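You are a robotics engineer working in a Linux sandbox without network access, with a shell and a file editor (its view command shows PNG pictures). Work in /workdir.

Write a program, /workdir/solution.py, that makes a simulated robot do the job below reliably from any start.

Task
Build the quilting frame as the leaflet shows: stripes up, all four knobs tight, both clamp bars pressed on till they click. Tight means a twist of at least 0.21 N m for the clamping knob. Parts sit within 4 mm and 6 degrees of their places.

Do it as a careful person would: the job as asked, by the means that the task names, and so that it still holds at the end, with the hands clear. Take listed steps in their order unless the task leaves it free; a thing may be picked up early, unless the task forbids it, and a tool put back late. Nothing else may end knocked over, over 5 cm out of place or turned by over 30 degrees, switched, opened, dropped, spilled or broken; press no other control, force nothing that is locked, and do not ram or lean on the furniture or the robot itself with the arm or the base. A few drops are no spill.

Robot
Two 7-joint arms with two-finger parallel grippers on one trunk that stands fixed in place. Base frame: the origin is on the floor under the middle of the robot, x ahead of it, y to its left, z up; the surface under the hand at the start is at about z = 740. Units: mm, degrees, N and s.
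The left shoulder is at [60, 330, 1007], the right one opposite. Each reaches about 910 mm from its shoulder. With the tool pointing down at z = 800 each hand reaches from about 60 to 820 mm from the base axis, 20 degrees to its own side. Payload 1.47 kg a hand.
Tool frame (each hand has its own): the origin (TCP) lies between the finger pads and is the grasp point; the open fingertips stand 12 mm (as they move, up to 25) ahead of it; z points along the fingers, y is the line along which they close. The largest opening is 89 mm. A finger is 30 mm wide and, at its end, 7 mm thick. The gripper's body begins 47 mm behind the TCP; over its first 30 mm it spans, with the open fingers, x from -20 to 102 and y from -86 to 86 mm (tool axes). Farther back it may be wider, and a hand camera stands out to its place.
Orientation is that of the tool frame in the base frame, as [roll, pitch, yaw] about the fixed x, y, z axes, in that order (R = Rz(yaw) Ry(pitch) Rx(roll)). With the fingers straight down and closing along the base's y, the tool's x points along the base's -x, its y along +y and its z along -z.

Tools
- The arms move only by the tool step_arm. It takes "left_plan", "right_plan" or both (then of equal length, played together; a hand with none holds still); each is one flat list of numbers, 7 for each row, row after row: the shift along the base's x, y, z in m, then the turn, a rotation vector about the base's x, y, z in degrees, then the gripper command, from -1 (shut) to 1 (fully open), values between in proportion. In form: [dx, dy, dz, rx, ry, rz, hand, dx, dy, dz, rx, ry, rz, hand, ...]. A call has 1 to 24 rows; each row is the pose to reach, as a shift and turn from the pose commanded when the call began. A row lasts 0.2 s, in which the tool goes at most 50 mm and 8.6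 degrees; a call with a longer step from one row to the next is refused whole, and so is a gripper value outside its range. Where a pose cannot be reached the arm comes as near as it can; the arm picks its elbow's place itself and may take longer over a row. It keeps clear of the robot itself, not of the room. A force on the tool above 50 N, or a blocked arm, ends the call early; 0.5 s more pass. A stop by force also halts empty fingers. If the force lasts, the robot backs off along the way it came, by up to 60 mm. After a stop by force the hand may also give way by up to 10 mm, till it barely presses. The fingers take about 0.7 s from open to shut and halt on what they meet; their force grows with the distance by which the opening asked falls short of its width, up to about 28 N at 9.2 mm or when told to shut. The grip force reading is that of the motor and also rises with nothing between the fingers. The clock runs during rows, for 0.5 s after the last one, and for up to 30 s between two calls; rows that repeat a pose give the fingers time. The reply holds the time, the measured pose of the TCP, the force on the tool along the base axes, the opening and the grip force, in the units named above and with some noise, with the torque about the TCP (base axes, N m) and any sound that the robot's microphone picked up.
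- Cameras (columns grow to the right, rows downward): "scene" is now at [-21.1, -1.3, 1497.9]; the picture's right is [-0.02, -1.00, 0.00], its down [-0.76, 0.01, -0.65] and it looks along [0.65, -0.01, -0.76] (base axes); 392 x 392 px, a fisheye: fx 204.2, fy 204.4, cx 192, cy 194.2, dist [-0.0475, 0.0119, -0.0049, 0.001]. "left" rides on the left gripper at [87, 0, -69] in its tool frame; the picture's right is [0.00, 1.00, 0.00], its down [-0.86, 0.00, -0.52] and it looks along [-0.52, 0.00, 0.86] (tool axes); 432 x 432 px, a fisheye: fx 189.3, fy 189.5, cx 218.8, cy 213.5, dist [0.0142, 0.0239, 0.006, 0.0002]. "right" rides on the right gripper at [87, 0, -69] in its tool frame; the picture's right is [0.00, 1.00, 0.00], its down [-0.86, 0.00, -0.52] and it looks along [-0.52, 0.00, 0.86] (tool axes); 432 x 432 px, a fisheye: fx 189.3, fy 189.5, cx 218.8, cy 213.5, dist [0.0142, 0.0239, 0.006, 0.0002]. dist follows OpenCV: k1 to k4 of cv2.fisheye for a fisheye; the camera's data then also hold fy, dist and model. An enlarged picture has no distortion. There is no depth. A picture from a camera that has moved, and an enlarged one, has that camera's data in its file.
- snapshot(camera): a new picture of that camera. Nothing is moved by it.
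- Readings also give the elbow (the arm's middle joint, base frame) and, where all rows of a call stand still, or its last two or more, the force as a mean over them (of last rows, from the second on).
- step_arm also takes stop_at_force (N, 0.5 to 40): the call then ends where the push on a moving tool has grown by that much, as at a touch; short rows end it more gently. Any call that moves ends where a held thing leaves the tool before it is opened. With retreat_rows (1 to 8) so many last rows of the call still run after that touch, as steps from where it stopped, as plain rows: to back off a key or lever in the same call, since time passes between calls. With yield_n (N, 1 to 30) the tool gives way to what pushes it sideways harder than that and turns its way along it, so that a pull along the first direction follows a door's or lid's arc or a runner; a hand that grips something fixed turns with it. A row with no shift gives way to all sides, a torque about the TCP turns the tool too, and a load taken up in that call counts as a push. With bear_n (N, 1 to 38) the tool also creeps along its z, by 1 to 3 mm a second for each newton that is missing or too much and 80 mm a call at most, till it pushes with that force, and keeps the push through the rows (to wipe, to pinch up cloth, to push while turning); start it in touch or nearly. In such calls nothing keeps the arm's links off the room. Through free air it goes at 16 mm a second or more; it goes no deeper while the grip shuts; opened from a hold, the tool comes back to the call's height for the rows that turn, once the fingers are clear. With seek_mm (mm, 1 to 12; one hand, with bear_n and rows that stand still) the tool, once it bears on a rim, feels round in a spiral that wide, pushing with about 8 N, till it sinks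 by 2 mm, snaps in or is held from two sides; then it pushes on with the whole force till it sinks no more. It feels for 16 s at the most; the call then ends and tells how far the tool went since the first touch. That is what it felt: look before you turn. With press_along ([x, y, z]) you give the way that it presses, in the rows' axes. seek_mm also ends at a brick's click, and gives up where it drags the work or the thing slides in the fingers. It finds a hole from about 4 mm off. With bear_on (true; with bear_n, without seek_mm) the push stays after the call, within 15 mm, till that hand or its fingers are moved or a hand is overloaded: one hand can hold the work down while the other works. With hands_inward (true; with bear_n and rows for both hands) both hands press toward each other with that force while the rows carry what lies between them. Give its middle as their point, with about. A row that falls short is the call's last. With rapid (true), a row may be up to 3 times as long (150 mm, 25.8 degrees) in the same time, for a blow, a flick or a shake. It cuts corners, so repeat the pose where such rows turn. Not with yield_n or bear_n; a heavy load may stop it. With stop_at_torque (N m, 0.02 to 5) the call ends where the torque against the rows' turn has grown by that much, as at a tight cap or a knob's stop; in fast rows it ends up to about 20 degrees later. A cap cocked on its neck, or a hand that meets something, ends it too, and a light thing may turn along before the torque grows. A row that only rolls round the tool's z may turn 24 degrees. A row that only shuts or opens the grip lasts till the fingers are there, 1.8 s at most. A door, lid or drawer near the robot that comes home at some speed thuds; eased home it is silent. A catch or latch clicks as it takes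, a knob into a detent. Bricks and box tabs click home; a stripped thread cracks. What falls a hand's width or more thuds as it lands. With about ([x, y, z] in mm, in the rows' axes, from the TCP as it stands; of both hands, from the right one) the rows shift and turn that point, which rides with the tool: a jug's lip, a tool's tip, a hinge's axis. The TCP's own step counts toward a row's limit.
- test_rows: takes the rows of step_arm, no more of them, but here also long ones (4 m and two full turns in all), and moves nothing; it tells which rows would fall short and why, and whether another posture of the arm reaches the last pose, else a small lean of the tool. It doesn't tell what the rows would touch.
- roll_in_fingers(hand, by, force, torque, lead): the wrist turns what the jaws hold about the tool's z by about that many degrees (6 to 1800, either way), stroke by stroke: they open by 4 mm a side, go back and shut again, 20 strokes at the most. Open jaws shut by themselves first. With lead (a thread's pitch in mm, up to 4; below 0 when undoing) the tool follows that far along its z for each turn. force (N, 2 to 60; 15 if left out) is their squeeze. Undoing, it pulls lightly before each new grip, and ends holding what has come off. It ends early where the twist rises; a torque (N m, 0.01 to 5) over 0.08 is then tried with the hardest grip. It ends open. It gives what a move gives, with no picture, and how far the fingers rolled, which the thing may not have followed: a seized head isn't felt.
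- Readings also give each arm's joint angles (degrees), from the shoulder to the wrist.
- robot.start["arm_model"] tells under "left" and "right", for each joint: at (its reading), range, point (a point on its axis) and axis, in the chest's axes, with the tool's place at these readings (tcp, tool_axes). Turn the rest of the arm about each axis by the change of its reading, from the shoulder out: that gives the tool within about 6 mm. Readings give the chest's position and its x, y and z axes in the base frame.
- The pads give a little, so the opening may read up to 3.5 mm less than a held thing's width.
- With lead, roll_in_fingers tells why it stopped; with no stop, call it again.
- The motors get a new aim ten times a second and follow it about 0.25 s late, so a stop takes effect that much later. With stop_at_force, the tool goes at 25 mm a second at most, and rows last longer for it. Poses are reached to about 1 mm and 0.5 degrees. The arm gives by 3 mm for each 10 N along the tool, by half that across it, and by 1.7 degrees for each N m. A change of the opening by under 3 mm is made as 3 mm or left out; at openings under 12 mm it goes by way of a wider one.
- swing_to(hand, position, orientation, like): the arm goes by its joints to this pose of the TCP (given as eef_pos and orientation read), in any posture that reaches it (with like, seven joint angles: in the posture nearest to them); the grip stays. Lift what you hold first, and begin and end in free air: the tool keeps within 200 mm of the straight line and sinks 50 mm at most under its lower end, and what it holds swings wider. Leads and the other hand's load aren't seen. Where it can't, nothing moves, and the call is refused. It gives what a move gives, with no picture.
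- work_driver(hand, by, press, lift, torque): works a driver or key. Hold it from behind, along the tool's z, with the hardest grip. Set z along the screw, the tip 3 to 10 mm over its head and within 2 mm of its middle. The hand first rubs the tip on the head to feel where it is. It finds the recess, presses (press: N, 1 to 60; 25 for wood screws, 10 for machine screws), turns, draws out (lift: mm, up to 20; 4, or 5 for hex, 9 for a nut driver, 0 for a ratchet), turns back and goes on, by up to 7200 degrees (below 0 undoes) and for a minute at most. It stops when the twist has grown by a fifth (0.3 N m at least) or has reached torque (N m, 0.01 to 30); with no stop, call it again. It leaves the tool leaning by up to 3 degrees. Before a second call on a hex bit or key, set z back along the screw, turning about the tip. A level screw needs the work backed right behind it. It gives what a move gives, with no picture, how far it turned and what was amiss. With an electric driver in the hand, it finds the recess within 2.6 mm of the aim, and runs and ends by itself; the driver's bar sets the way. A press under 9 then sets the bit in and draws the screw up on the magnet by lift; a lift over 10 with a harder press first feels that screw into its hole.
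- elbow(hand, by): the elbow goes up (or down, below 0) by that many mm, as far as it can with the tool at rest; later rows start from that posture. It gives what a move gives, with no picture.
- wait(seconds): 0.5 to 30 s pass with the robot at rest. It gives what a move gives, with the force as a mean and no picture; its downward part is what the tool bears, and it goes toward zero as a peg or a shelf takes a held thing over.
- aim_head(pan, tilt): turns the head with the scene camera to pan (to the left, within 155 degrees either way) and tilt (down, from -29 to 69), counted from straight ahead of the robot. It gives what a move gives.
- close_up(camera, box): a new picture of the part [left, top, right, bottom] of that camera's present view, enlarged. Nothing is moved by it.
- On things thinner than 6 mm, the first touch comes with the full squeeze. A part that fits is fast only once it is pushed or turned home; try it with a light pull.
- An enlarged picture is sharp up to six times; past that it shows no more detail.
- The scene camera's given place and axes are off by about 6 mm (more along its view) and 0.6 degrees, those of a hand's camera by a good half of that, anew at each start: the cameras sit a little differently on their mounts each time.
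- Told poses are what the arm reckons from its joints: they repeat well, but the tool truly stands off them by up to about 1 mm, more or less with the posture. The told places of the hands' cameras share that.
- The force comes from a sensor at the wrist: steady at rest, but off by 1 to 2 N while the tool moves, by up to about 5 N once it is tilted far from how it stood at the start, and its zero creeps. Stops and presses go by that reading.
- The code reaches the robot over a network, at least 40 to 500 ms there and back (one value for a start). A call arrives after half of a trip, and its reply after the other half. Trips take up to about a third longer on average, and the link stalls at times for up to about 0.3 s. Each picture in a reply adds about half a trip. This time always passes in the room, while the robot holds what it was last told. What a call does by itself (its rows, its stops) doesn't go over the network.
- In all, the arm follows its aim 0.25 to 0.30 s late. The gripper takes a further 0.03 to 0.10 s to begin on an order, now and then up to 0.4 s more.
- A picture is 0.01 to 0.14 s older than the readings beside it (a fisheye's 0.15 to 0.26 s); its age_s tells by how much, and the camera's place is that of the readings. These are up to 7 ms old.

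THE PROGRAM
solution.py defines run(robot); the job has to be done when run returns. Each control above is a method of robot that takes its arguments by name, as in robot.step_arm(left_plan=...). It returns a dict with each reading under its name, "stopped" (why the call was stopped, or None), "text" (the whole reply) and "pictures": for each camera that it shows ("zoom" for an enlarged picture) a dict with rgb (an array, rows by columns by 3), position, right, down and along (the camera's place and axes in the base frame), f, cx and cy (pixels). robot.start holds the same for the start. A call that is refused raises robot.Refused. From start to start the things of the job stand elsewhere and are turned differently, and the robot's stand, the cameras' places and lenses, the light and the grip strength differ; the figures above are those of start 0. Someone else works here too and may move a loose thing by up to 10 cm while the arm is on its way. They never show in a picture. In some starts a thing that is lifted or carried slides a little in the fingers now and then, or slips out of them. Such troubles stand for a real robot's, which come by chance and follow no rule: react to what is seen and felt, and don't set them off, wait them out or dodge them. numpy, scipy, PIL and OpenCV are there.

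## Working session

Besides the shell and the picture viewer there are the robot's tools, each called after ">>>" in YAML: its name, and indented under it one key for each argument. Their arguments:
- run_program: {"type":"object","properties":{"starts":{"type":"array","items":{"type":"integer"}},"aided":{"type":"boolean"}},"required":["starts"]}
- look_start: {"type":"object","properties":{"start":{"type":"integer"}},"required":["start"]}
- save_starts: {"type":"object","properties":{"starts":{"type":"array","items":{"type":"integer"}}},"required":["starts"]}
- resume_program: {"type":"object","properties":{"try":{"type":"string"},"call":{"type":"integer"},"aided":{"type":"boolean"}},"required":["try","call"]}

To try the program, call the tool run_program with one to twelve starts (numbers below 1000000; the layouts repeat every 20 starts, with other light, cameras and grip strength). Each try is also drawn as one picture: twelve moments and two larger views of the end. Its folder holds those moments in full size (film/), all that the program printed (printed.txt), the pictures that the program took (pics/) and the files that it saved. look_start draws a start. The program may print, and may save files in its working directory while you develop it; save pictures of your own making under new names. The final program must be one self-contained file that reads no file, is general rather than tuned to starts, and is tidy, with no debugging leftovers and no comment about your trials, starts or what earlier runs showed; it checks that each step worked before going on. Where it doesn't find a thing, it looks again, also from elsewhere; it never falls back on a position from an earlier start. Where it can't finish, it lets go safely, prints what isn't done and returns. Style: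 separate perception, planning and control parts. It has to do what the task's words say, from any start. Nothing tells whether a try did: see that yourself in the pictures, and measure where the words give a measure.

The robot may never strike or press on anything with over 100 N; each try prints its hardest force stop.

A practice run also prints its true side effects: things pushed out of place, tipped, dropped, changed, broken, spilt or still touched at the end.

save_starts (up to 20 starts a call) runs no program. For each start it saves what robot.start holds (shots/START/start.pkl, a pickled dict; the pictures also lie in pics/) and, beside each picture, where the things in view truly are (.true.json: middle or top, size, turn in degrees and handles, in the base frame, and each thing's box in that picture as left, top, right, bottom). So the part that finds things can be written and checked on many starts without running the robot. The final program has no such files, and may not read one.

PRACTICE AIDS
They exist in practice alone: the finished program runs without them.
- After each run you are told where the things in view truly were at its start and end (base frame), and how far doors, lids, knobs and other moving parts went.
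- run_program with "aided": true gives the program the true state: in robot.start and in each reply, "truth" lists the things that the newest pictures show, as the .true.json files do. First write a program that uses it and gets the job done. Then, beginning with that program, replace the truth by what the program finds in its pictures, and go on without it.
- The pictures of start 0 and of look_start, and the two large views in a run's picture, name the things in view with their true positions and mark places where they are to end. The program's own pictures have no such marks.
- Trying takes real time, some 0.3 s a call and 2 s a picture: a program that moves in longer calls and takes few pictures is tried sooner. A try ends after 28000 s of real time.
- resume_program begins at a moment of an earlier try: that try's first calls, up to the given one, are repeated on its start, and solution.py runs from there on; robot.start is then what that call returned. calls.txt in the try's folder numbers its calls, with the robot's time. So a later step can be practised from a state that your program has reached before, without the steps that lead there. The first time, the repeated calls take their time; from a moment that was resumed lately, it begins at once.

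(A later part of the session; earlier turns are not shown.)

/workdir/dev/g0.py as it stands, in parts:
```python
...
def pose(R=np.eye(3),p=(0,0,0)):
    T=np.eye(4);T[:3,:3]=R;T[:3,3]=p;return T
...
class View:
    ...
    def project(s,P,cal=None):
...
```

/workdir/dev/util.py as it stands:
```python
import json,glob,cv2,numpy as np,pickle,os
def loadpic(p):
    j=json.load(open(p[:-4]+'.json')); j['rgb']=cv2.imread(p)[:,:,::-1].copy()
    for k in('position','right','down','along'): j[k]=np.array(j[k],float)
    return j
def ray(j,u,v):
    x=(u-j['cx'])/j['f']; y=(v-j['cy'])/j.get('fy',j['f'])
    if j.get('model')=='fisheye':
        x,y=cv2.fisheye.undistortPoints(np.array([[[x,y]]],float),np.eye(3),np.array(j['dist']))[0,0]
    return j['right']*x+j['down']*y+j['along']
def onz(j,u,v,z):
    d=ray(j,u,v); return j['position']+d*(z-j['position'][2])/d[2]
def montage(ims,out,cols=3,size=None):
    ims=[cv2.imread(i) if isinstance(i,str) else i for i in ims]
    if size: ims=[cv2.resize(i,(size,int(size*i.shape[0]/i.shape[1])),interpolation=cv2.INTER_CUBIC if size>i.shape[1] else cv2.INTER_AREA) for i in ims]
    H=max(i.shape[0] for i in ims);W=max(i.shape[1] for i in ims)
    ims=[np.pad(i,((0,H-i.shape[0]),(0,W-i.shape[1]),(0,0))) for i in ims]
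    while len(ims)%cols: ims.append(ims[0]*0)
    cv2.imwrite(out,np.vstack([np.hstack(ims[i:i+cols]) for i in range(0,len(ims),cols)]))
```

View /workdir/m0.png

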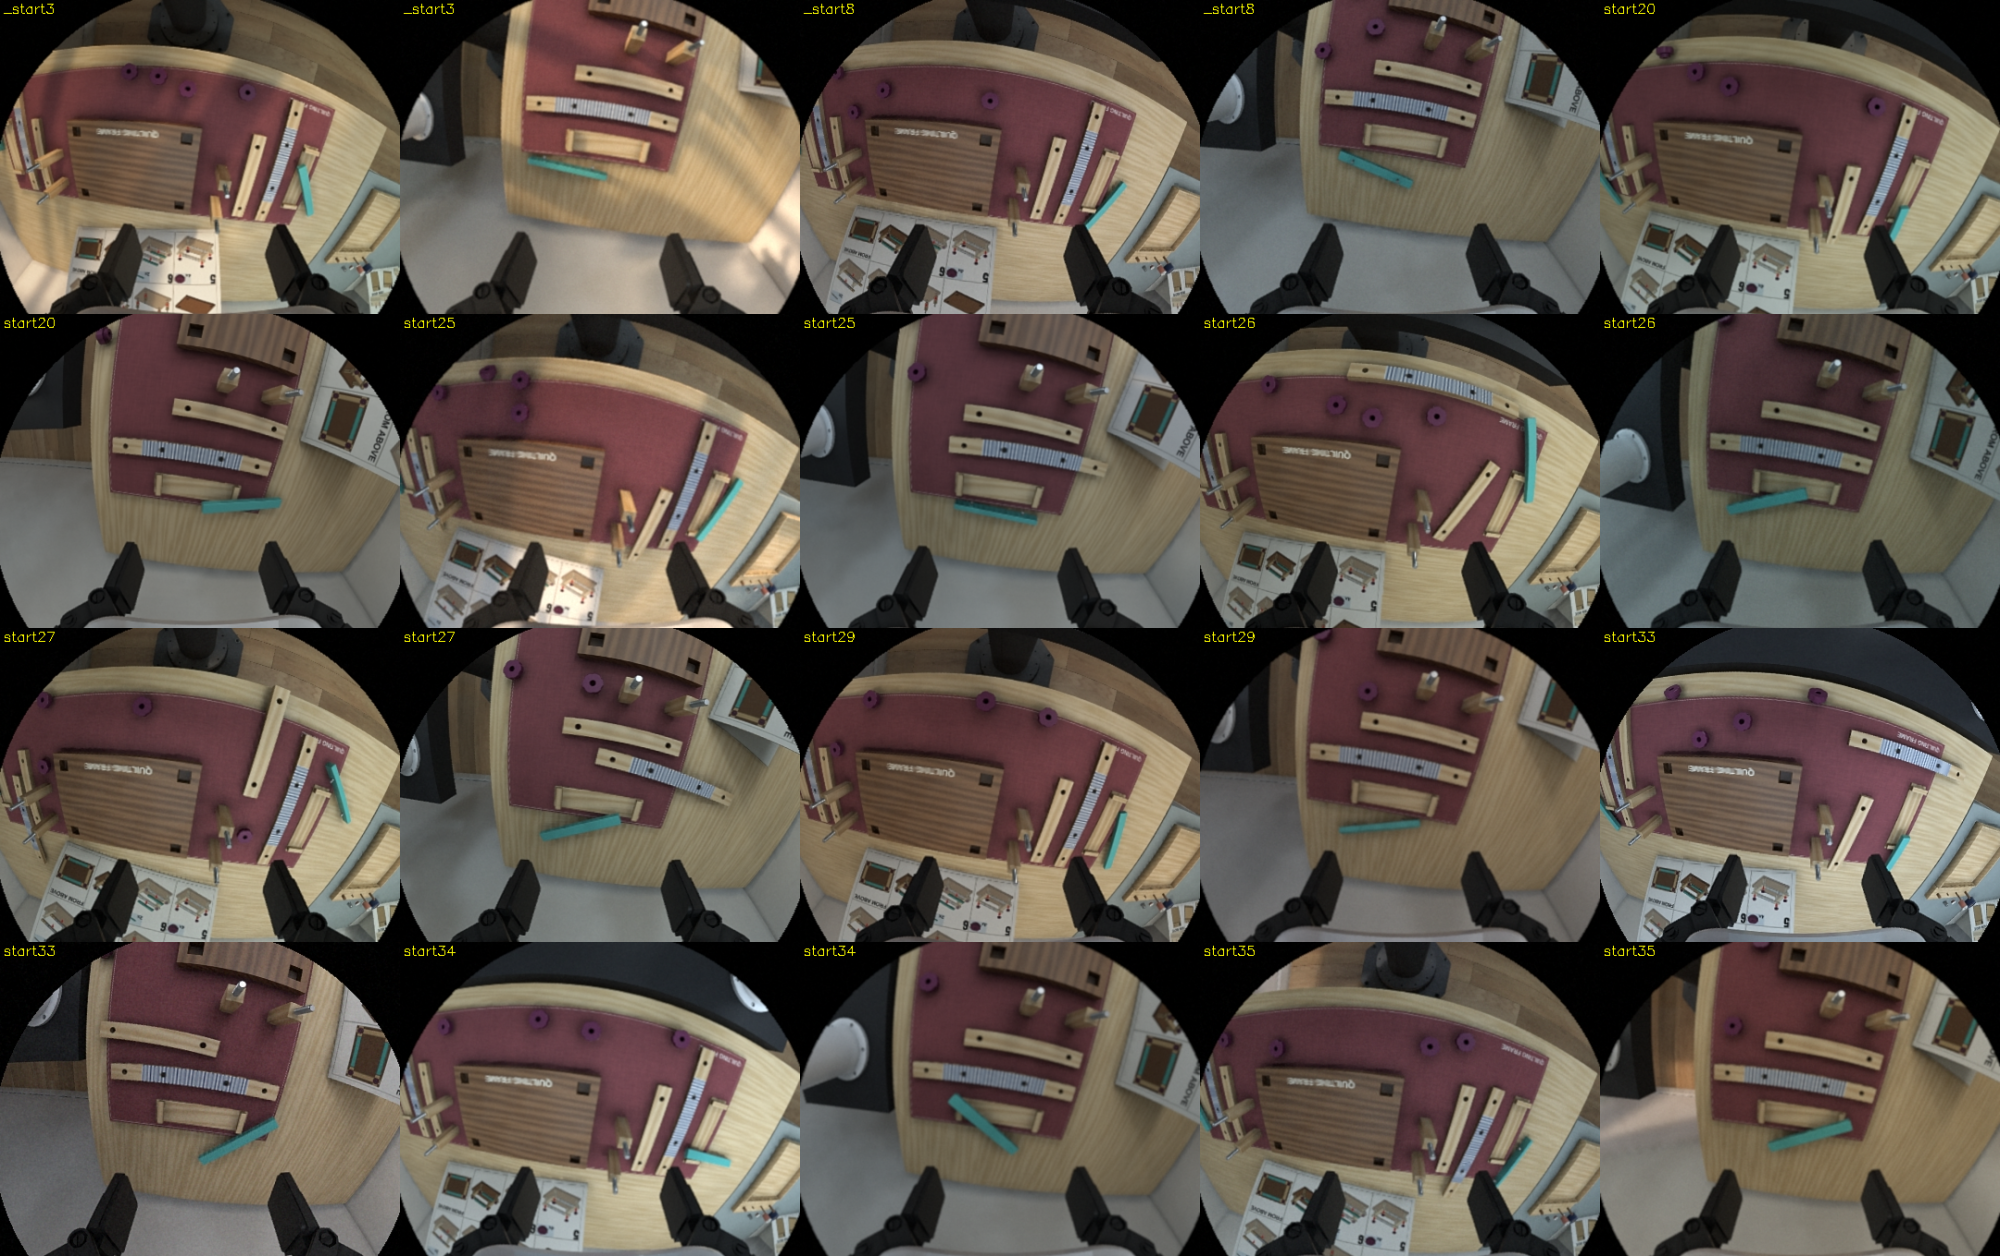

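```bash
cd /workdir && python3 - <<'E'
import sys;sys.path.insert(0,'dev')
from util import *
ims=[]
for r,tag,ks in (('011_start20','knob',(0,2,3)),('011_start33','knob',(0,1)),('011_start27','bar',(0,)),('010_start8','bar',(2,)),('011_start29','bar',(0,))):
    L=[l for l in pickle.load(open(f'runs/{r}/log.pkl','rb')) if l['tag']==tag]
    ims+=[L[k]['pic']['rgb'][:,:,::-1] for k in ks]
for r in ('005','006','007','008','009'):
    L=pickle.load(open(glob.glob(f'runs/{r}*')[0]+'/log.pkl','rb'))
    print(r,[(i,l['tag'],'box' in l) for i,l in enumerate(L)])
montage(ims,'m0.png',4,480)
import pickle
s=pickle.load(open('shots/0/start.pkl','rb'))
print(s.keys());print(s['arm_model'])
E
```

```text
005 [(0, 'pre', True), (1, 'held', True), (2, 'held', True), (3, 'placed', True), (4, 'pre', True), (5, 'held', True), (6, 'held', True), (7, 'placed', True), (8, 'pre', True), (9, 'held', True), (10, 'held', True), (11, 'placed', True), (12, 'pre', True), (13, 'held', True), (14, 'held', True), (15, 'placed', True)]
006 [(0, '', False), (1, 'placedleg', True), (2, 'held', False), (3, 'held', True), (4, 'held', True), (5, 'placed', False), (6, 'held', False), (7, 'held', True), (8, 'held', True), (9, 'placed', False)]
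007 [(0, 'held', False), (1, 'held', True), (2, 'held', True), (3, 'placed', False), (4, 'held', False), (5, 'held', True), (6, 'held', True), (7, 'placed', False), (8, 'pre', True), (9, 'held', True), (10, 'held', True), (11, 'held', True), (12, 'held', True), (13, 'held', True)]
008 [(0, 'held', True), (1, 'held', True), (2, 'bar', True), (3, 'heldbar', False), (4, 'heldbar', False), (5, 'heldbar', True)]
009 [(0, 'held', True), (1, 'heldbar', False), (2, 'heldbar', False), (3, 'heldbar', False), (4, 'heldbar', False), (5, 'heldbar', False), (6, 'heldbar', False), (7, 'heldbar', False)]
dict_keys(['stopped', 'text', 'time_s', 'left_eef_pos', 'left_orientation', 'left_ft_force', 'left_wrist_torque', 'left_opening', 'left_gripper_force', 'left_joint angles', 'left_elbow', 'right_eef_pos', 'right_orientation', 'right_ft_force', 'right_wrist_torque', 'right_opening', 'right_gripper_force', 'right_joint angles', 'right_elbow', 'chest position', 'chest axes', 'head pan, tilt', 'pictures', 'arm_model'])
{'left': {'at': [27.32, -4.32, 3.2, 112.56, 0.18, 71.67, -149.53], 'range': [[-175.0, 175.0], [-116.0, 118.0], [-175.0, 175.0], [-3.0, 181.0], [-175.0, 175.0], [-95.0, 178.0], [-175.0, 175.0]], 'point': [[60.0, 330.0, 0.0], [60.0, 330.0, 0.0], [40.4, 340.1, 292.2], [85.5, 313.5, 296.1], [386.7, 136.1, 262.4], [386.7, 136.1, 262.4], [452.4, 97.7, 165.5]], 'axis': [[0.0, 0.0, -1.0], [0.459, 0.8884, 0.0], [0.0669, -0.0345, -0.9972], [0.5078, 0.8615, 0.0042], [-0.8188, 0.4811, 0.3132], [0.507, 0.862, 0.0013], [-0.0018, -0.0005, 1.0]], 'slides': [False, False, False, False, False, False, False], 'tcp': [452.6, 97.7, 15.7], 'tool_axes': [[-1.0, -0.0002, -0.0018], [-0.0002, 1.0, 0.0005], [0.0018, 0.0005, -1.0]]}, 'right': {'at': [66.92, -23.87, -51.81, 119.32, -19.11, 76.72, -157.86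], 'range': [[-175.0, 175.0], [-116.0, 118.0], [-175.0, 175.0], [-3.0, 181.0], [-175.0, 175.0], [-95.0, 178.0], [-175.0, 175.0]], 'point': [[60.0, -330.0, 0.0], [60.0, -330.0, 0.0], [13.5, -439.1, 267.9], [63.1, -427.9, 281.1], [397.0, -319.3, 273.7], [397.0, -319.3, 273.7], [467.4, -290.6, 176.7]], 'axis': [[0.0, 0.0, 1.0], [-0.92, 0.3919, 0.0], [-0.1586, -0.3723, 0.9145], [-0.2871, 0.9036, 0.318], [0.9013, 0.3672, -0.2298], [-0.3774, 0.926, -0.0005], [0.0002, -0.0005, -1.0]], 'slides': [False, False, False, False, False, False, False], 'tcp': [467.4, -290.7, 26.9], 'tool_axes': [[-1.0, -0.0006, -0.0002], [-0.0006, 1.0, -0.0005], [0.0002, -0.0005, -1.0]]}}
```

View /workdir/m0.png

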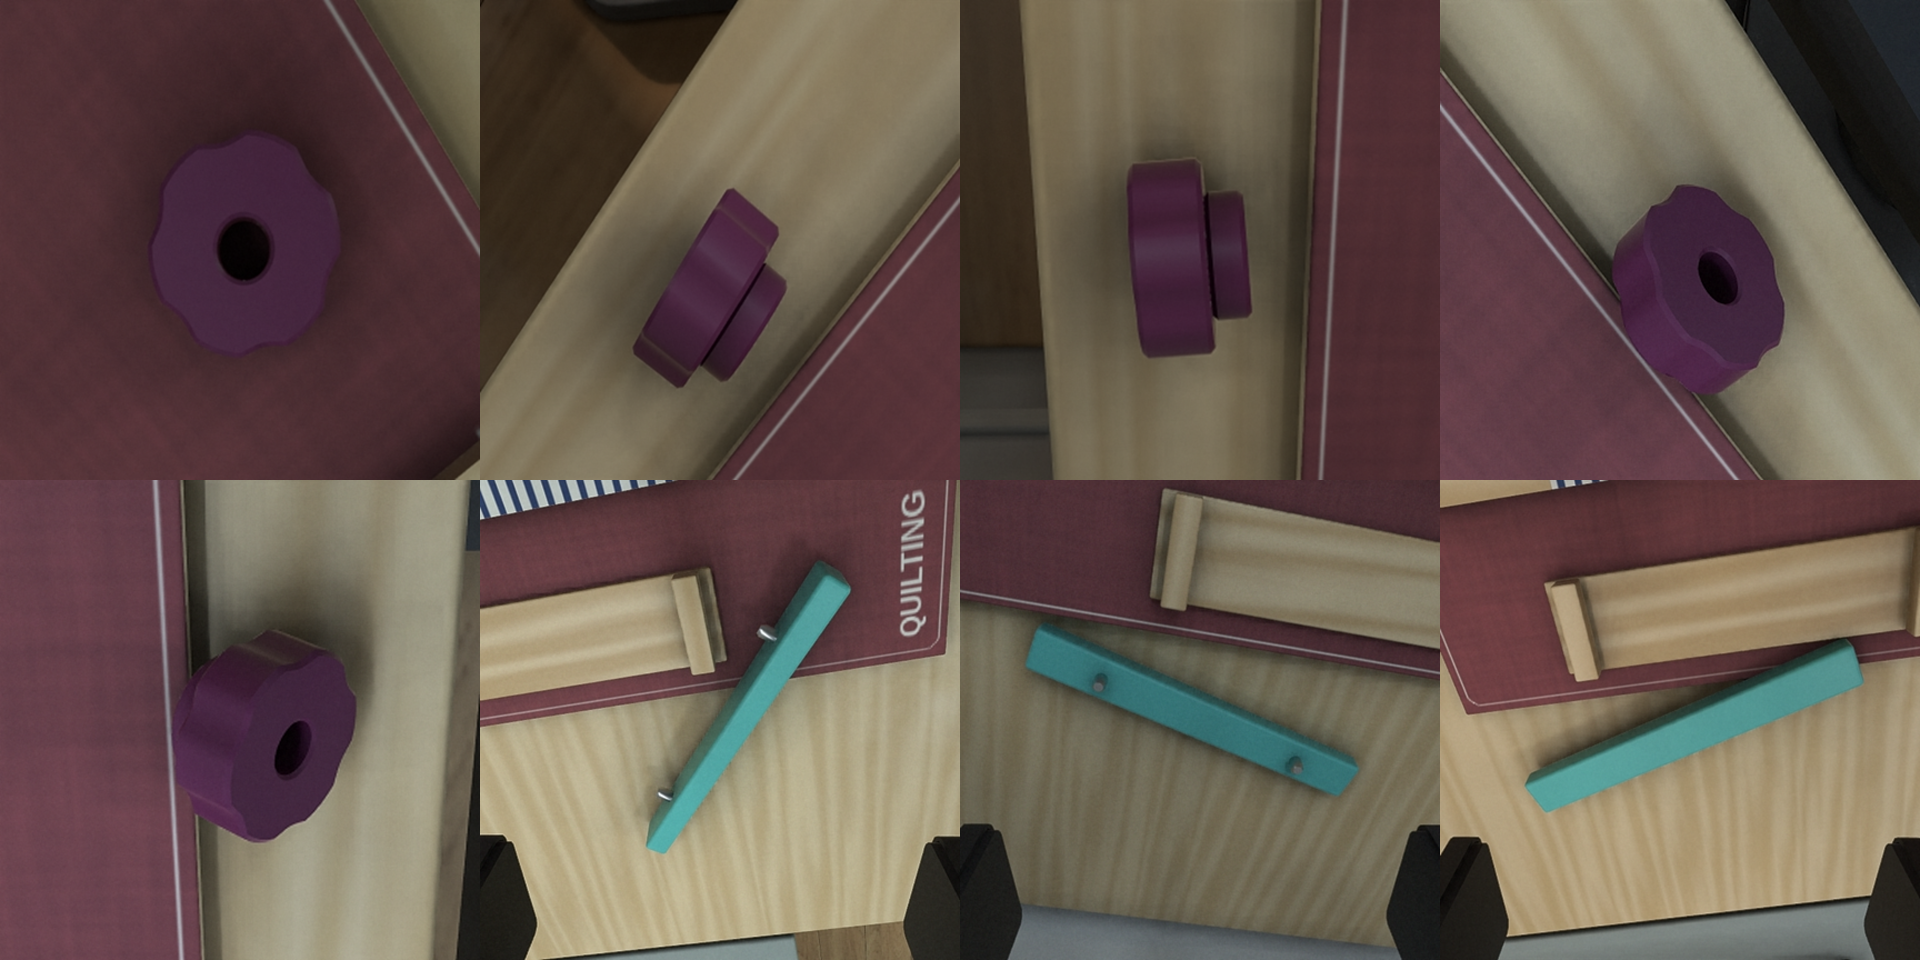

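```bash
cd /workdir && python3 - <<'E'
import sys;sys.path.insert(0,'dev')
from util import *
ims=[]
for r,ks in (('005',(0,1,2,3)),('006',(2,3)),('007',(0,1,9,10)),('008',(3,5))):
    L=pickle.load(open(glob.glob(f'runs/{r}*')[0]+'/log.pkl','rb'))
    for k in ks: ims.append(L[k]['pic']['rgb'][:,:,::-1]); print(r,k,L[k]['p'],L[k]['opening'],L[k].get('box'))
montage(ims,'m0.png',4,480)
E
```

```text
005 0 [ 532.7 -367.6  811.9] 50.5 [117.52963438 165.53990077 318.77843261 366.788699  ]
005 1 [ 544.6 -293.5  840. ] 20.0 [126.39171923 154.31168116 311.20828077 339.1282427 ]
005 2 [ 541.2 -292.6  818.2] 20.0 [126.74206729 153.92718121 311.7663505  338.95146443]
005 3 [ 537.7 -290.4  903. ] 50.0 [145.14832579 145.1365004  286.19007146 286.17824606]
006 2 [466.2 -64.2 895.1] 26.0 None
006 3 [466.2 -64.2 895.1] 26.0 [158.77213541  77.16244792 283.36526931 201.75558183]
007 0 [ 540.1 -178.6  896. ] 26.0 None
007 1 [ 540.1 -178.6  896. ] 26.0 [147.55336552   0.         290.04663448 116.5899388 ]
007 9 [394.9 -64.3 897.4] 30.5 [166.81963975 203.56830455 269.03613998 305.78480478]
007 10 [395.2 -64.7 890.8] 30.5 [165.47616242 208.32410844 271.63483536 314.48278139]
008 3 [ 400.4   50.3 1079.9] 20.5 None
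008 5 [ 400. -170.  930.] 49.5 [257.53952528 394.03778625 377.55973662 431.        ]
```

View /workdir/m0.png

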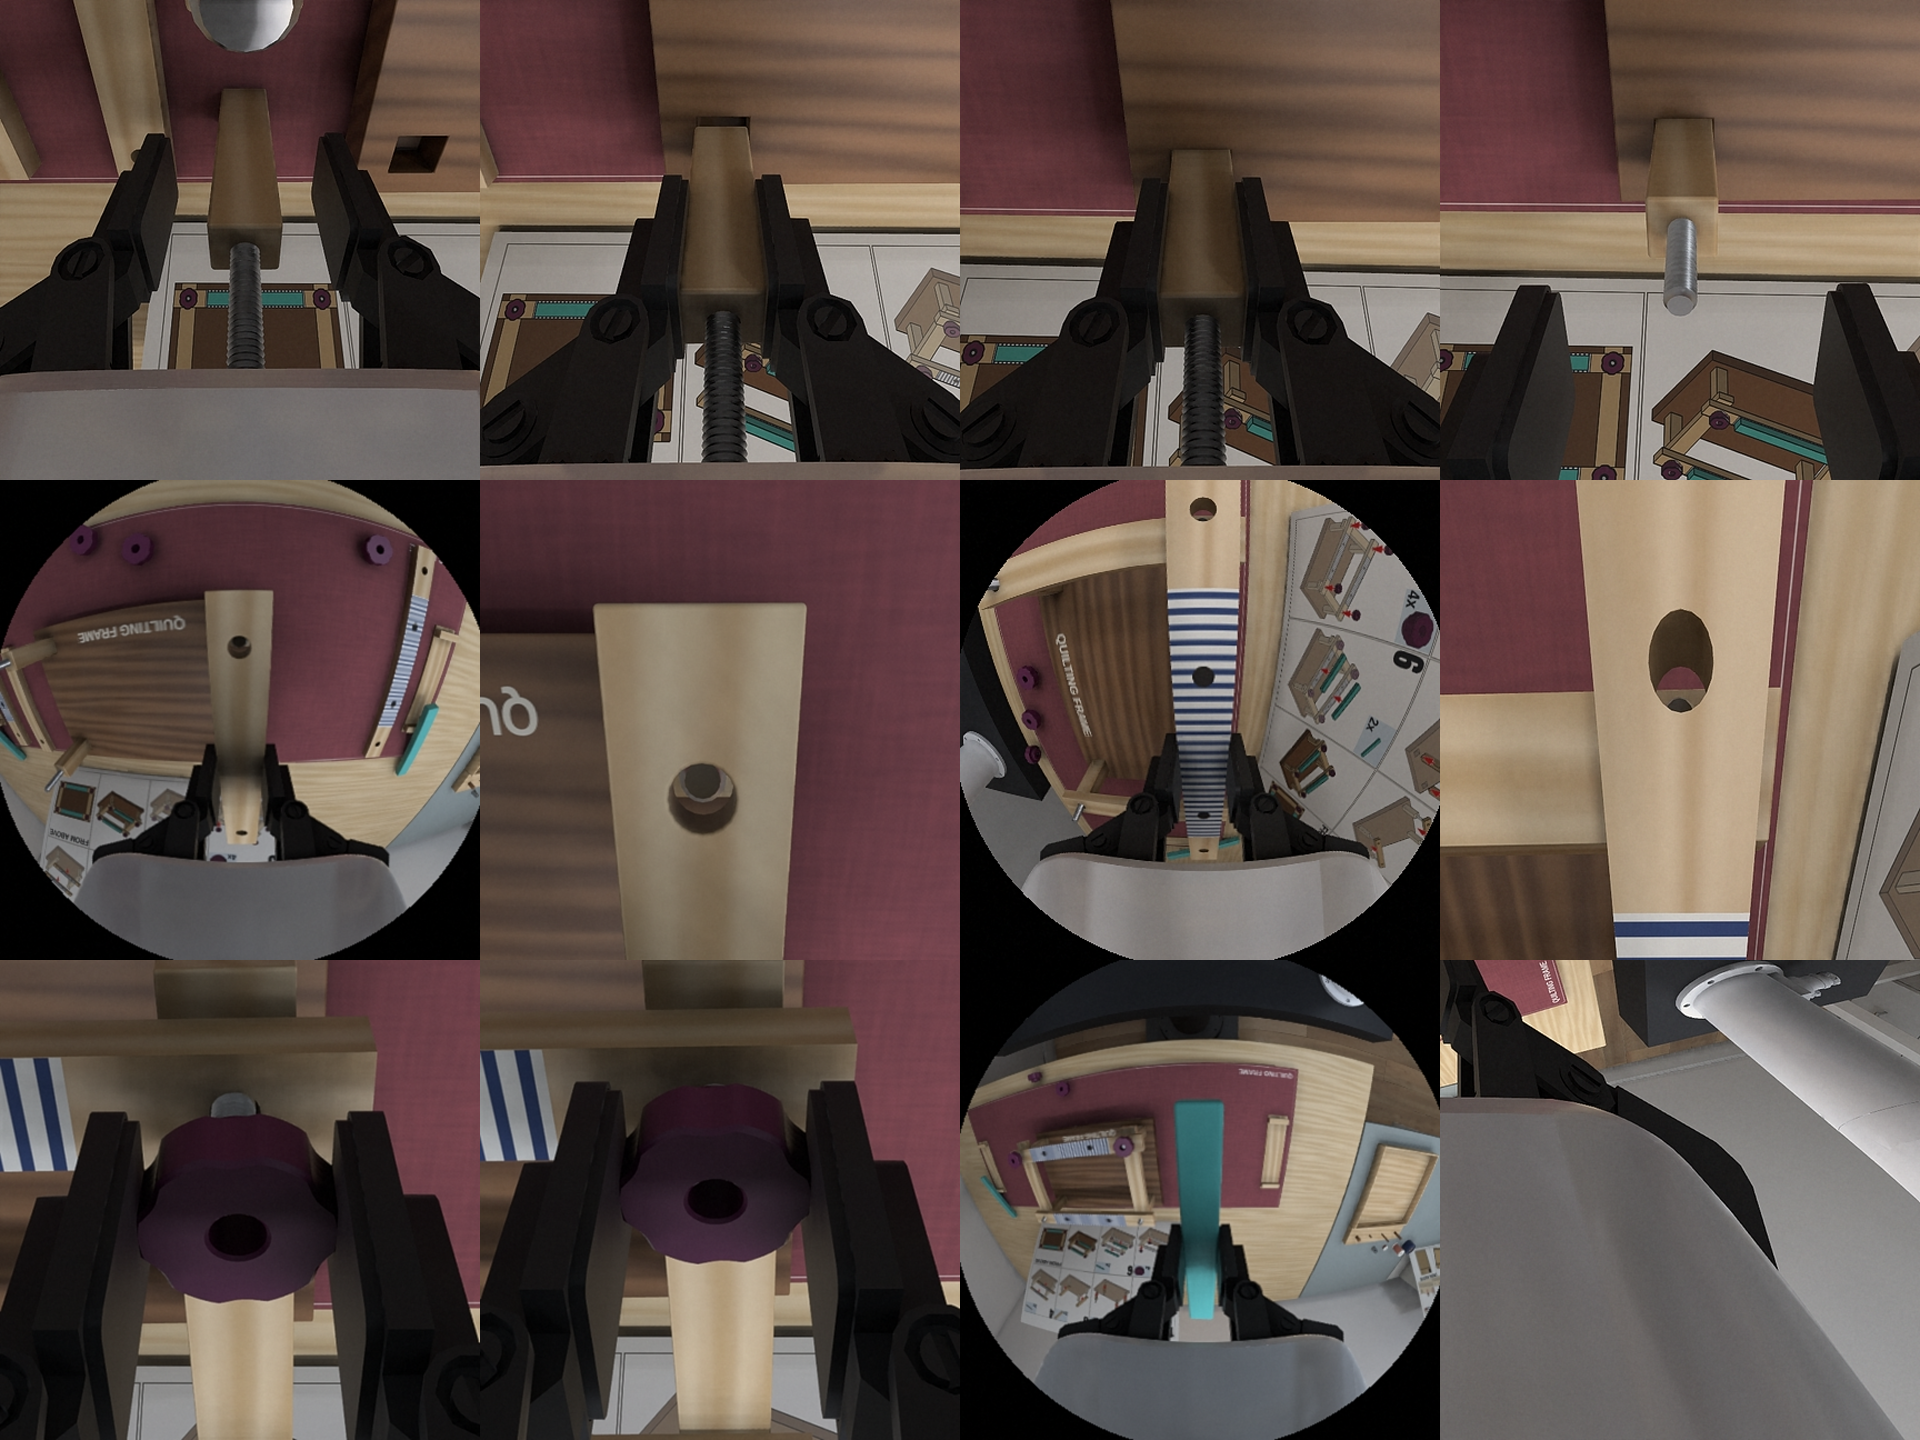

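```bash
cd /workdir && cat > dev/col.py <<'E'
import sys;sys.path.insert(0,'dev')
from util import *; from g0 import *
np.set_printoptions(precision=2,suppress=True,linewidth=200)
def feat(rgb):
    l=np.log(cv2.GaussianBlur(rgb.astype(np.float32),(0,0),.8)+12)
    return np.stack([l.mean(2),l[...,0]-l[...,2],(l[...,0]+l[...,2])/2-l[...,1]],-1)
allS={}
for r in sorted(glob.glob('runs/01[01]_start*')):
    L=pickle.load(open(r+'/log.pkl','rb'))
    for side in('left','right'):
        S={}
        for l in L:
            if l['side']!=side or l['tag']!='survey': continue
            v=View(l['pic'],np.zeros(13));F=feat(l['pic']['rgb'])
            for t in l['truth']:
                c=np.array(t['centre']);a=np.radians(t['yaw']);d=np.array([np.cos(a),np.sin(a),0]);n=np.array([-d[1],d[0],0])
                pts={'clamping knob':[('knob',c+[9,0,8]),('knob',c+[-9,0,8]),('knob',c+[0,9,8])],'clamp bar':[('bar',c+d*k+[0,0,6]) for k in(-20,0,20)],'short rail':[('wood',c+d*k+[0,0,6]) for k in(-30,0,30)],
                 'striped long rail':[('stripe',c+d*k+[0,0,6]) for k in(-20,-7,0,12,20)],'frame base':[('base',c+d*k+[0,0,11]) for k in(-60,0,60)]+[('mat',c+[-120,k,-11]) for k in(-200,-100,0,100,200)]+[('table',c+[60,k,-19]) for k in(-500,500)],
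                 'frame leg':[('leg',c+[0,0,-10]),('stud',c+[0,0,42])],'quilting frame leaflet':[('leaf',c+[0,k,0]) for k in(-100,0,100)]}.get(t['name'],[])
                for nm,p in pts:
                    uv=v.project(p)
                    if 20<uv[0]<410 and 20<uv[1]<(220 if nm!='leaf' else 300): S.setdefault(nm,[]).append(F[int(uv[1]+.5),int(uv[0]+.5)])
        M={k:np.median(S[k],0) for k in S}
        for k in M: allS.setdefault(k,[]).append(M[k]); allS.setdefault(k+'-mat',[]).append(M[k]-M['mat'])
for k in sorted(allS,key=lambda k:('-' in k,k)):
    a=np.array(allS[k]);print(f'{k:12}',len(a),'min',a.min(0),'med',np.median(a,0),'max',a.max(0))
E
python3 dev/col.py
```

```text
bar          28 min [ 4.15 -0.72 -0.36] med [ 4.7  -0.59 -0.31] max [ 5.1  -0.   -0.12]
base         28 min [ 4.32  0.24 -0.02] med [4.56 0.39 0.  ] max [4.71 0.53 0.04]
knob         28 min [4.05 0.04 0.32] med [4.26 0.15 0.41] max [4.46 0.28 0.44]
leg          28 min [ 4.4   0.25 -0.07] med [ 4.56  0.39 -0.05] max [ 4.92  0.57 -0.01]
mat          28 min [4.18 0.25 0.22] med [4.34 0.36 0.26] max [4.5  0.51 0.29]
stripe       28 min [ 4.77 -0.26 -0.03] med [ 4.98 -0.17  0.  ] max [ 5.26 -0.01  0.04]
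stud         28 min [ 4.33 -0.1  -0.06] med [ 4.73  0.03 -0.01] max [5.2  0.22 0.02]
table        4 min [ 4.78  0.25 -0.07] med [ 5.05  0.26 -0.07] max [ 5.24  0.43 -0.05]
wood         28 min [ 4.75  0.2  -0.09] med [ 4.96  0.32 -0.06] max [ 5.26  0.45 -0.04]
bar-mat      28 min [-0.13 -1.04 -0.6 ] med [ 0.4  -0.96 -0.56] max [ 0.79 -0.39 -0.39]
base-mat     28 min [ 0.07 -0.1  -0.27] med [ 0.21  0.01 -0.25] max [ 0.34  0.08 -0.24]
knob-mat     28 min [-0.32 -0.3   0.06] med [-0.07 -0.23  0.16] max [ 0.15 -0.14  0.19]
leg-mat      28 min [ 0.03 -0.06 -0.33] med [ 0.26  0.01 -0.3 ] max [ 0.54  0.15 -0.28]
mat-mat      28 min [0. 0. 0.] med [0. 0. 0.] max [0. 0. 0.]
stripe-mat   28 min [ 0.44 -0.65 -0.26] med [ 0.64 -0.52 -0.25] max [ 0.84 -0.43 -0.24]
stud-mat     28 min [-0.05 -0.48 -0.31] med [ 0.43 -0.35 -0.27] max [ 0.92 -0.13 -0.24]
table-mat    4 min [ 0.47 -0.15 -0.32] med [ 0.69 -0.08 -0.32] max [ 0.88  0.01 -0.31]
wood-mat     28 min [ 0.47 -0.14 -0.33] med [ 0.64 -0.06 -0.31] max [ 0.88  0.   -0.3 ]
```

```bash
mkdir -p /workdir/src && cd /workdir/src && cat > a_geometry.py <<'E'
"""Builds the quilting frame: four legs, two short rails, two long rails, four knobs, two clamp bars.

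Lengths are in mm and angles in degrees. A pose is a 4 x 4 matrix, in the robot's base frame unless
its name says otherwise. The file has four parts: models, perception, planning and control.
"""
import itertools
import re
from dataclasses import dataclass, field
from functools import lru_cache

import cv2
import numpy as np
from scipy.spatial.transform import Rotation

# ======================================================================================
# Models: geometry, the parts, the hand
# ======================================================================================

X, Y, Z = np.eye(3)
inverse = np.linalg.inv


def length(v):
    return np.linalg.norm(v, axis=-1)


def unit(v):
    return np.asarray(v, float) / np.maximum(length(v), 1e-12)[..., None]


def wrap(angle):
    return (angle + 180.0) % 360.0 - 180.0


def angle_between(a, b):
    return float(np.degrees(np.arccos(np.clip(unit(a) @ unit(b), -1, 1))))


def heading(v):
    return float(np.degrees(np.arctan2(v[1], v[0])))


def motion(step):
    """The pose (or poses) for a shift and a rotation vector, six numbers each."""
    step = np.asarray(step, float)
    result = np.zeros(step.shape[:-1] + (4, 4))
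    result[..., :3, :3] = Rotation.from_rotvec(step[..., 3:], degrees=True).as_matrix()
    result[..., :3, 3] = step[..., :3]
    result[..., 3, 3] = 1
    return result


def step_of(pose):
    """The shift and the rotation vector of a pose."""
    return np.r_[pose[:3, 3], Rotation.from_matrix(pose[:3, :3]).as_rotvec(degrees=True)]


def shift(x, y, z):
    return motion([x, y, z, 0, 0, 0])


def turn(axis, angle):
    return motion(np.r_[0, 0, 0, unit(axis) * angle])


def placed(pose, position):
    """The same orientation at another position."""
    result = np.array(pose)
    result[..., :3, 3] = position
    return result


def turn_onto(a, b):
    """The smallest rotation that brings direction a onto direction b."""
    axis = np.cross(a, b)
    if length(axis) < 1e-9:
        axis = np.cross(a, X if abs(unit(a)[0]) < 0.9 else Y)
    return turn(axis, angle_between(a, b))


def carry(pose, points):
    return np.asarray(points, float) @ pose[:3, :3].T + pose[:3, 3]


def tilt(pose):
    return angle_between(pose[:3, 2], Z)


PAINTS = WOOD, BROWN, MAROON, PURPLE, TEAL, STRIPES, GREY, DARK = range(8)


@dataclass
class Shape:
    """A union of convex solids, with samples along its edges and on its faces."""
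    edges: np.ndarray   # point, tangent and the normals of the two faces that meet there
    skin: np.ndarray    # point and normal
    paint: np.ndarray   # the paint at each skin sample
    solids: list        # each as planes: outward normal and offset

    def __add__(self, other):
        return Shape(np.concatenate([self.edges, other.edges]), np.concatenate([self.skin, other.skin]),
                     np.concatenate([self.paint, other.paint]), self.solids + other.solids)

    def at(self, pose):
        edges, skin = self.edges @ pose[:3, :3].T, self.skin @ pose[:3, :3].T
        edges[:, 0] += pose[:3, 3]
        skin[:, 0] += pose[:3, 3]
        back = inverse(pose)
        return Shape(edges, skin, self.paint, [planes @ back for planes in self.solids])

    @property
    def points(self):
        return np.concatenate([self.edges[:, 0], self.skin[:, 0]])


NOTHING = Shape(np.zeros((0, 4, 3)), np.zeros((0, 2, 3)), np.zeros(0, int), [])


def union(shapes):
    return sum(shapes, NOTHING)


def along(a, b, spacing, least=1):
    """Evenly spread points between a and b."""
    count = max(least, int(round(length(b - a) / spacing)))
    return a + (b - a) * ((np.arange(count) + 0.5) / count)[:, None]


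def samples(points, *vectors):
    return np.stack(np.broadcast_arrays(points, *vectors), 1)


def prism(outline, low, high, paint, spacing=4.0):
    """A convex counter-clockwise outline drawn out along z."""
    corners = np.c_[outline, np.zeros(len(outline))]
    sides = np.roll(corners, -1, 0) - corners
    normals = unit(np.cross(sides, Z))
    edges, skin = [], []
    for corner, side, normal, before in zip(corners, sides, normals, np.roll(normals, 1, 0)):
        rim, post = along(corner, corner + side, spacing), along(corner + low * Z, corner + high * Z, spacing)
        edges += [samples(rim + low * Z, unit(side), normal, -Z), samples(rim + high * Z, unit(side), normal, Z),
                  samples(post, Z, normal, before)]
        wall = along(corner, corner + side, 2 * spacing)[:, None] + along(low * Z, high * Z, 2 * spacing)
        skin.append(samples(wall.reshape(-1, 3), normal))
    planes = np.r_[np.c_[normals, -(normals * corners).sum(1)], [[0, 0, 1, -high], [0, 0, -1, low]]]
    near, size = corners.min(0), np.ptp(corners, axis=0)
    cap = (near + along(0 * X, size * X, 1.5 * spacing)[:, None] + along(0 * Y, size * Y, 1.5 * spacing)).reshape(-1, 3)
    cap = cap[depth(planes[:-2], cap) < -1]
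    skin = np.concatenate(skin + [samples(cap + low * Z, -Z), samples(cap + high * Z, Z)])
    return Shape(np.concatenate(edges), skin, np.full(len(skin), paint), [planes])


def depth(planes, points):
    """How far each point is outside a convex solid; negative inside."""
    return (points @ planes[:, :3].T + planes[:, 3]).max(-1)


def rectangle(dx, dy, x=0.0, y=0.0):
    return np.array([[-dx, -dy], [dx, -dy], [dx, dy], [-dx, dy]]) / 2 + [x, y]


def circle(diameter, x=0.0, y=0.0, count=20):
    angles = np.arange(count) * 2 * np.pi / count
    return np.c_[np.cos(angles), np.sin(angles)] * diameter / 2 / np.cos(np.pi / count) + [x, y]


def marked(shape, outline, height, paint, spacing=3.0):
    """The shape with a hole's mouth or a patch of paint on its face at that height."""
    patch = prism(outline, height, height, paint, spacing)
    normal = np.sign(height) * Z
    rim = patch.edges[(patch.edges[:, 3, 2] > 0.5)]
    rim[:, 2:] = normal
    inside = patch.skin[patch.skin[:, 1] @ normal > 0.5]
    keep = depth(patch.solids[0], shape.skin[:, 0]) > 1
    return Shape(np.concatenate([shape.edges, rim]), np.concatenate([shape.skin[keep], inside]),
                 np.r_[shape.paint[keep], [paint] * len(inside)], shape.solids)


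def rail_shape(size, hole):
    shape = prism(rectangle(size, 26), -6, 6, WOOD, 5)
    for x, height in itertools.product((-hole, hole), (-6, 6)):
        shape = marked(shape, circle(9.3, x), height, DARK)
    return shape


def long_rail_shape():
    shape = marked(rail_shape(280, 115), rectangle(170, 25.9), 6, STRIPES, 6)
    return marked(marked(shape, circle(8, -50), 6, DARK), circle(8, 50), 6, DARK)


def base_shape():
    shape = prism(rectangle(190, 280), -11, 11, BROWN, 10)
    for x, y in itertools.product((-72, 72), (-115, 115)):
        shape = marked(shape, rectangle(21, 21, x, y), 11, DARK, 2.5)
    return shape


def knob_shape():
    shape = prism(circle(29.4, count=32), -3, 8.5, PURPLE, 3) + prism(circle(19.5, count=24), -8.5, -3, PURPLE, 3)
    return marked(marked(shape, circle(8.2), 8.5, DARK), circle(8.2), -8.5, DARK)


def bar_shape():
    pegs = [prism(circle(6, x, count=10), -14, -6, GREY, 3) for x in (-50, 50)]
    return prism(rectangle(165, 20), -6, 6, TEAL, 5) + union(pegs)


def leg_shape():
    return prism(rectangle(20, 20), -54, 21, WOOD) + prism(circle(8, count=16), 21, 55, GREY)


def rest_shape():
    ribs = [prism(rectangle(8, 38, x), 2, 12, WOOD, 5) for x in (-73, 73)]
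    return prism(rectangle(160, 40), -2, 2, WOOD, 6) + union(ribs)


def leaflet_shape():
    return prism(rectangle(297, 420, 148.5), -1, 1, GREY, 20).at(turn(Y, -62))


@dataclass(eq=False)
class Kind:
    """What is known of one kind of thing. Its z axis points up when it is in its place."""
    name: str
    shape: Shape
    count: int
    symmetry: int                           # it looks the same after so many degrees about its z
    lays: tuple = ((0, 0),)                 # roll and pitch of the ways in which it may lie
    widths: dict = field(default_factory=dict)   # its width along each axis by which it can be gripped
    holds: tuple = ((0, 0, 0),)             # points to grip it at, best first
    two_sided: bool = False                 # it is the same upside down


def points_along(*distances):
    return tuple((x, 0, 0) for x in distances)


MAT = Kind("mat", prism(rectangle(310, 820), -4, 4, MAROON, 25), 1, 180)
LEAFLET = Kind("leaflet", leaflet_shape(), 1, 360)
REST = Kind("bar rest", rest_shape(), 2, 180)
BASE = Kind("base", base_shape(), 1, 180)
LEG = Kind("leg", leg_shape(), 4, 90, ((0, 0), (0, 90)), {0: 20, 1: 20}, ((0, 0, -8), (0, 0, 4)))
SHORT_RAIL = Kind("short rail", rail_shape(190, 72), 2, 180, ((0, 0), (90, 0)), {1: 26, 2: 12},
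                  points_along(0, 20, -20, 40, -40), two_sided=True)
LONG_RAIL = Kind("long rail", long_rail_shape(), 2, 180, ((0, 0), (90, 0), (180, 0)), {1: 26, 2: 12},
                 points_along(0, 25, -25, 50, -50))
KNOB = Kind("knob", knob_shape(), 4, 0, ((0, 0), (0, 45), (0, 90), (0, 135), (0, 180)), {1: 30}, ((0, 0, 2),))
BAR = Kind("clamp bar", bar_shape(), 2, 180, ((0, 0), (45, 0), (90, 0), (135, 0), (180, 0)), {1: 20, 2: 12},
           points_along(0, 20, -20))
PARTS = LEG, SHORT_RAIL, LONG_RAIL, KNOB, BAR

TABLE_TOP = 740.0
MAT_TOP = TABLE_TOP + 8
CAMERA = np.array([87.0, 0.0, -69.0])       # the hand camera's place in the tool frame
WIDE_OPEN = 89.0


def fingertip(opening):
    """How far the fingertips stand ahead of the tool point."""
    return float(np.interp(opening, [30, 50, 73, 89], [25, 22.7, 18, 12]))


@lru_cache(maxsize=None)
def hand_shape(opening):
    """Fingers, palm, camera and wrist in the tool frame; the first six solids are the fingers."""
    gap, tip = opening / 2, fingertip(opening)
    knuckle = float(np.interp(opening, [0, 30, 55, 89], [55, 65, 75, 86]))
    outlines = [(rectangle(7, 9, gap + 3.5, tip - 4.5), 15), (rectangle(11.5, 31, gap + 5.75, tip - 24.5), 15),
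                ([[gap, -60], [knuckle, -80], [knuckle, -47], [gap + 20, tip - 30], [gap, tip - 36]], 16)]
    sideways = turn([1, 1, 1], 120)
    finger = union(prism(np.array(outline, float), -half, half, DARK, 30).at(sideways) for outline, half in outlines)
    body = [(rectangle(40, 104), -80, -47), (rectangle(74, 104), -155, -62), (rectangle(30, 70, -45), -125, -78),
            (rectangle(32, 34, 87), -105, -60), (rectangle(70, 44, 62), -140, -85), (circle(110, count=8), -300, -150)]
    return finger + finger.at(turn(Z, 180)) + union(prism(*solid, DARK, 60) for solid in body)


@dataclass(eq=False)
class Thing:
    kind: Kind
    pose: np.ndarray
    score: float = 0.0

    @property
    def shape(self):
        return self.kind.shape.at(self.pose)

    @property
    def position(self):
        return self.pose[:3, 3]

E
cd /workdir && cat > dev/t_hand.py <<'E'
import sys;sys.path.insert(0,'dev')
from util import *; import g0
exec(open('src/a_geometry.py').read())
for k in (MAT,LEAFLET,REST,BASE)+PARTS: print(k.name,len(k.shape.edges),len(k.shape.skin),np.bincount(k.shape.paint,minlength=8))
ims=[]
for r,ks in (('005',(0,1,3)),('006',(2,)),('007',(9,)),('011_start27',(0,))):
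    L=pickle.load(open(glob.glob(f'runs/{r}*')[0]+'/log.pkl','rb'))
    for k in ks:
        l=L[k];v=g0.View(l['pic'],np.zeros(13));T=np.eye(4);T[:3,:3]=l['R'];T[:3,3]=l['p']
        im=cv2.resize((np.sqrt(l['pic']['rgb'][:,:,::-1]/255)*255).astype(np.uint8),None,fx=1.5,fy=1.5)
        S=hand_shape(round(l['opening']))
        uu,vv=np.meshgrid(np.arange(0,432,2.),np.arange(0,432,2.))
        pic=l['pic'];pts=np.stack([(uu-pic['cx'])/pic['f'],(vv-pic['cy'])/pic['f']],-1).reshape(-1,2)
        if 'dist' in pic:
            r_=length(pts);th=r_-.02*r_**3;d=np.c_[pts/r_[:,None]*np.sin(th)[:,None],np.cos(th)]
        else: d=unit(np.c_[pts,np.ones(len(pts))])
        d=d@v.A;o=np.array(pic['position'])
        for i,pl in enumerate(S.at(T).solids[:9]):
            a=pl[:,:3]@o+pl[:,3];b=d@pl[:,:3].T
            with np.errstate(all='ignore'): t=-a/b
            t0=np.where(b<0,t,0).max(1);t1=np.where(b>0,t,1e3).min(1)
            m=(t0<t1).reshape(216,216).astype(np.uint8)
            cs,_=cv2.findContours(m,cv2.RETR_LIST,cv2.CHAIN_APPROX_NONE);cv2.drawContours(im,[c*3 for c in cs],-1,[(0,255,0),(0,255,255),(255,100,0)][i%3],1)
        ims.append(im)
montage(ims,'m0.png',3)
E
python3 dev/t_hand.py
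```

```text
mat 184 396 [  0   0 396   0   0   0   0   0]
leaflet 148 314 [  0   0   0   0   0   0 314   0]
bar rest 236 216 [216   0   0   0   0   0   0   0]
base 324 682 [  0 538   0   0   0   0   0 144]
leg 276 156 [90  0  0  0  0  0 66  0]
short rail 260 202 [186   0   0   0   0   0   0  16]
long rail 436 290 [211   0   0   0   0  55   0  24]
knob 328 185 [  0   0   0 177   0   0   0   8]
clamp bar 256 192 [  0   0   0   0 168   0  24   0]
```

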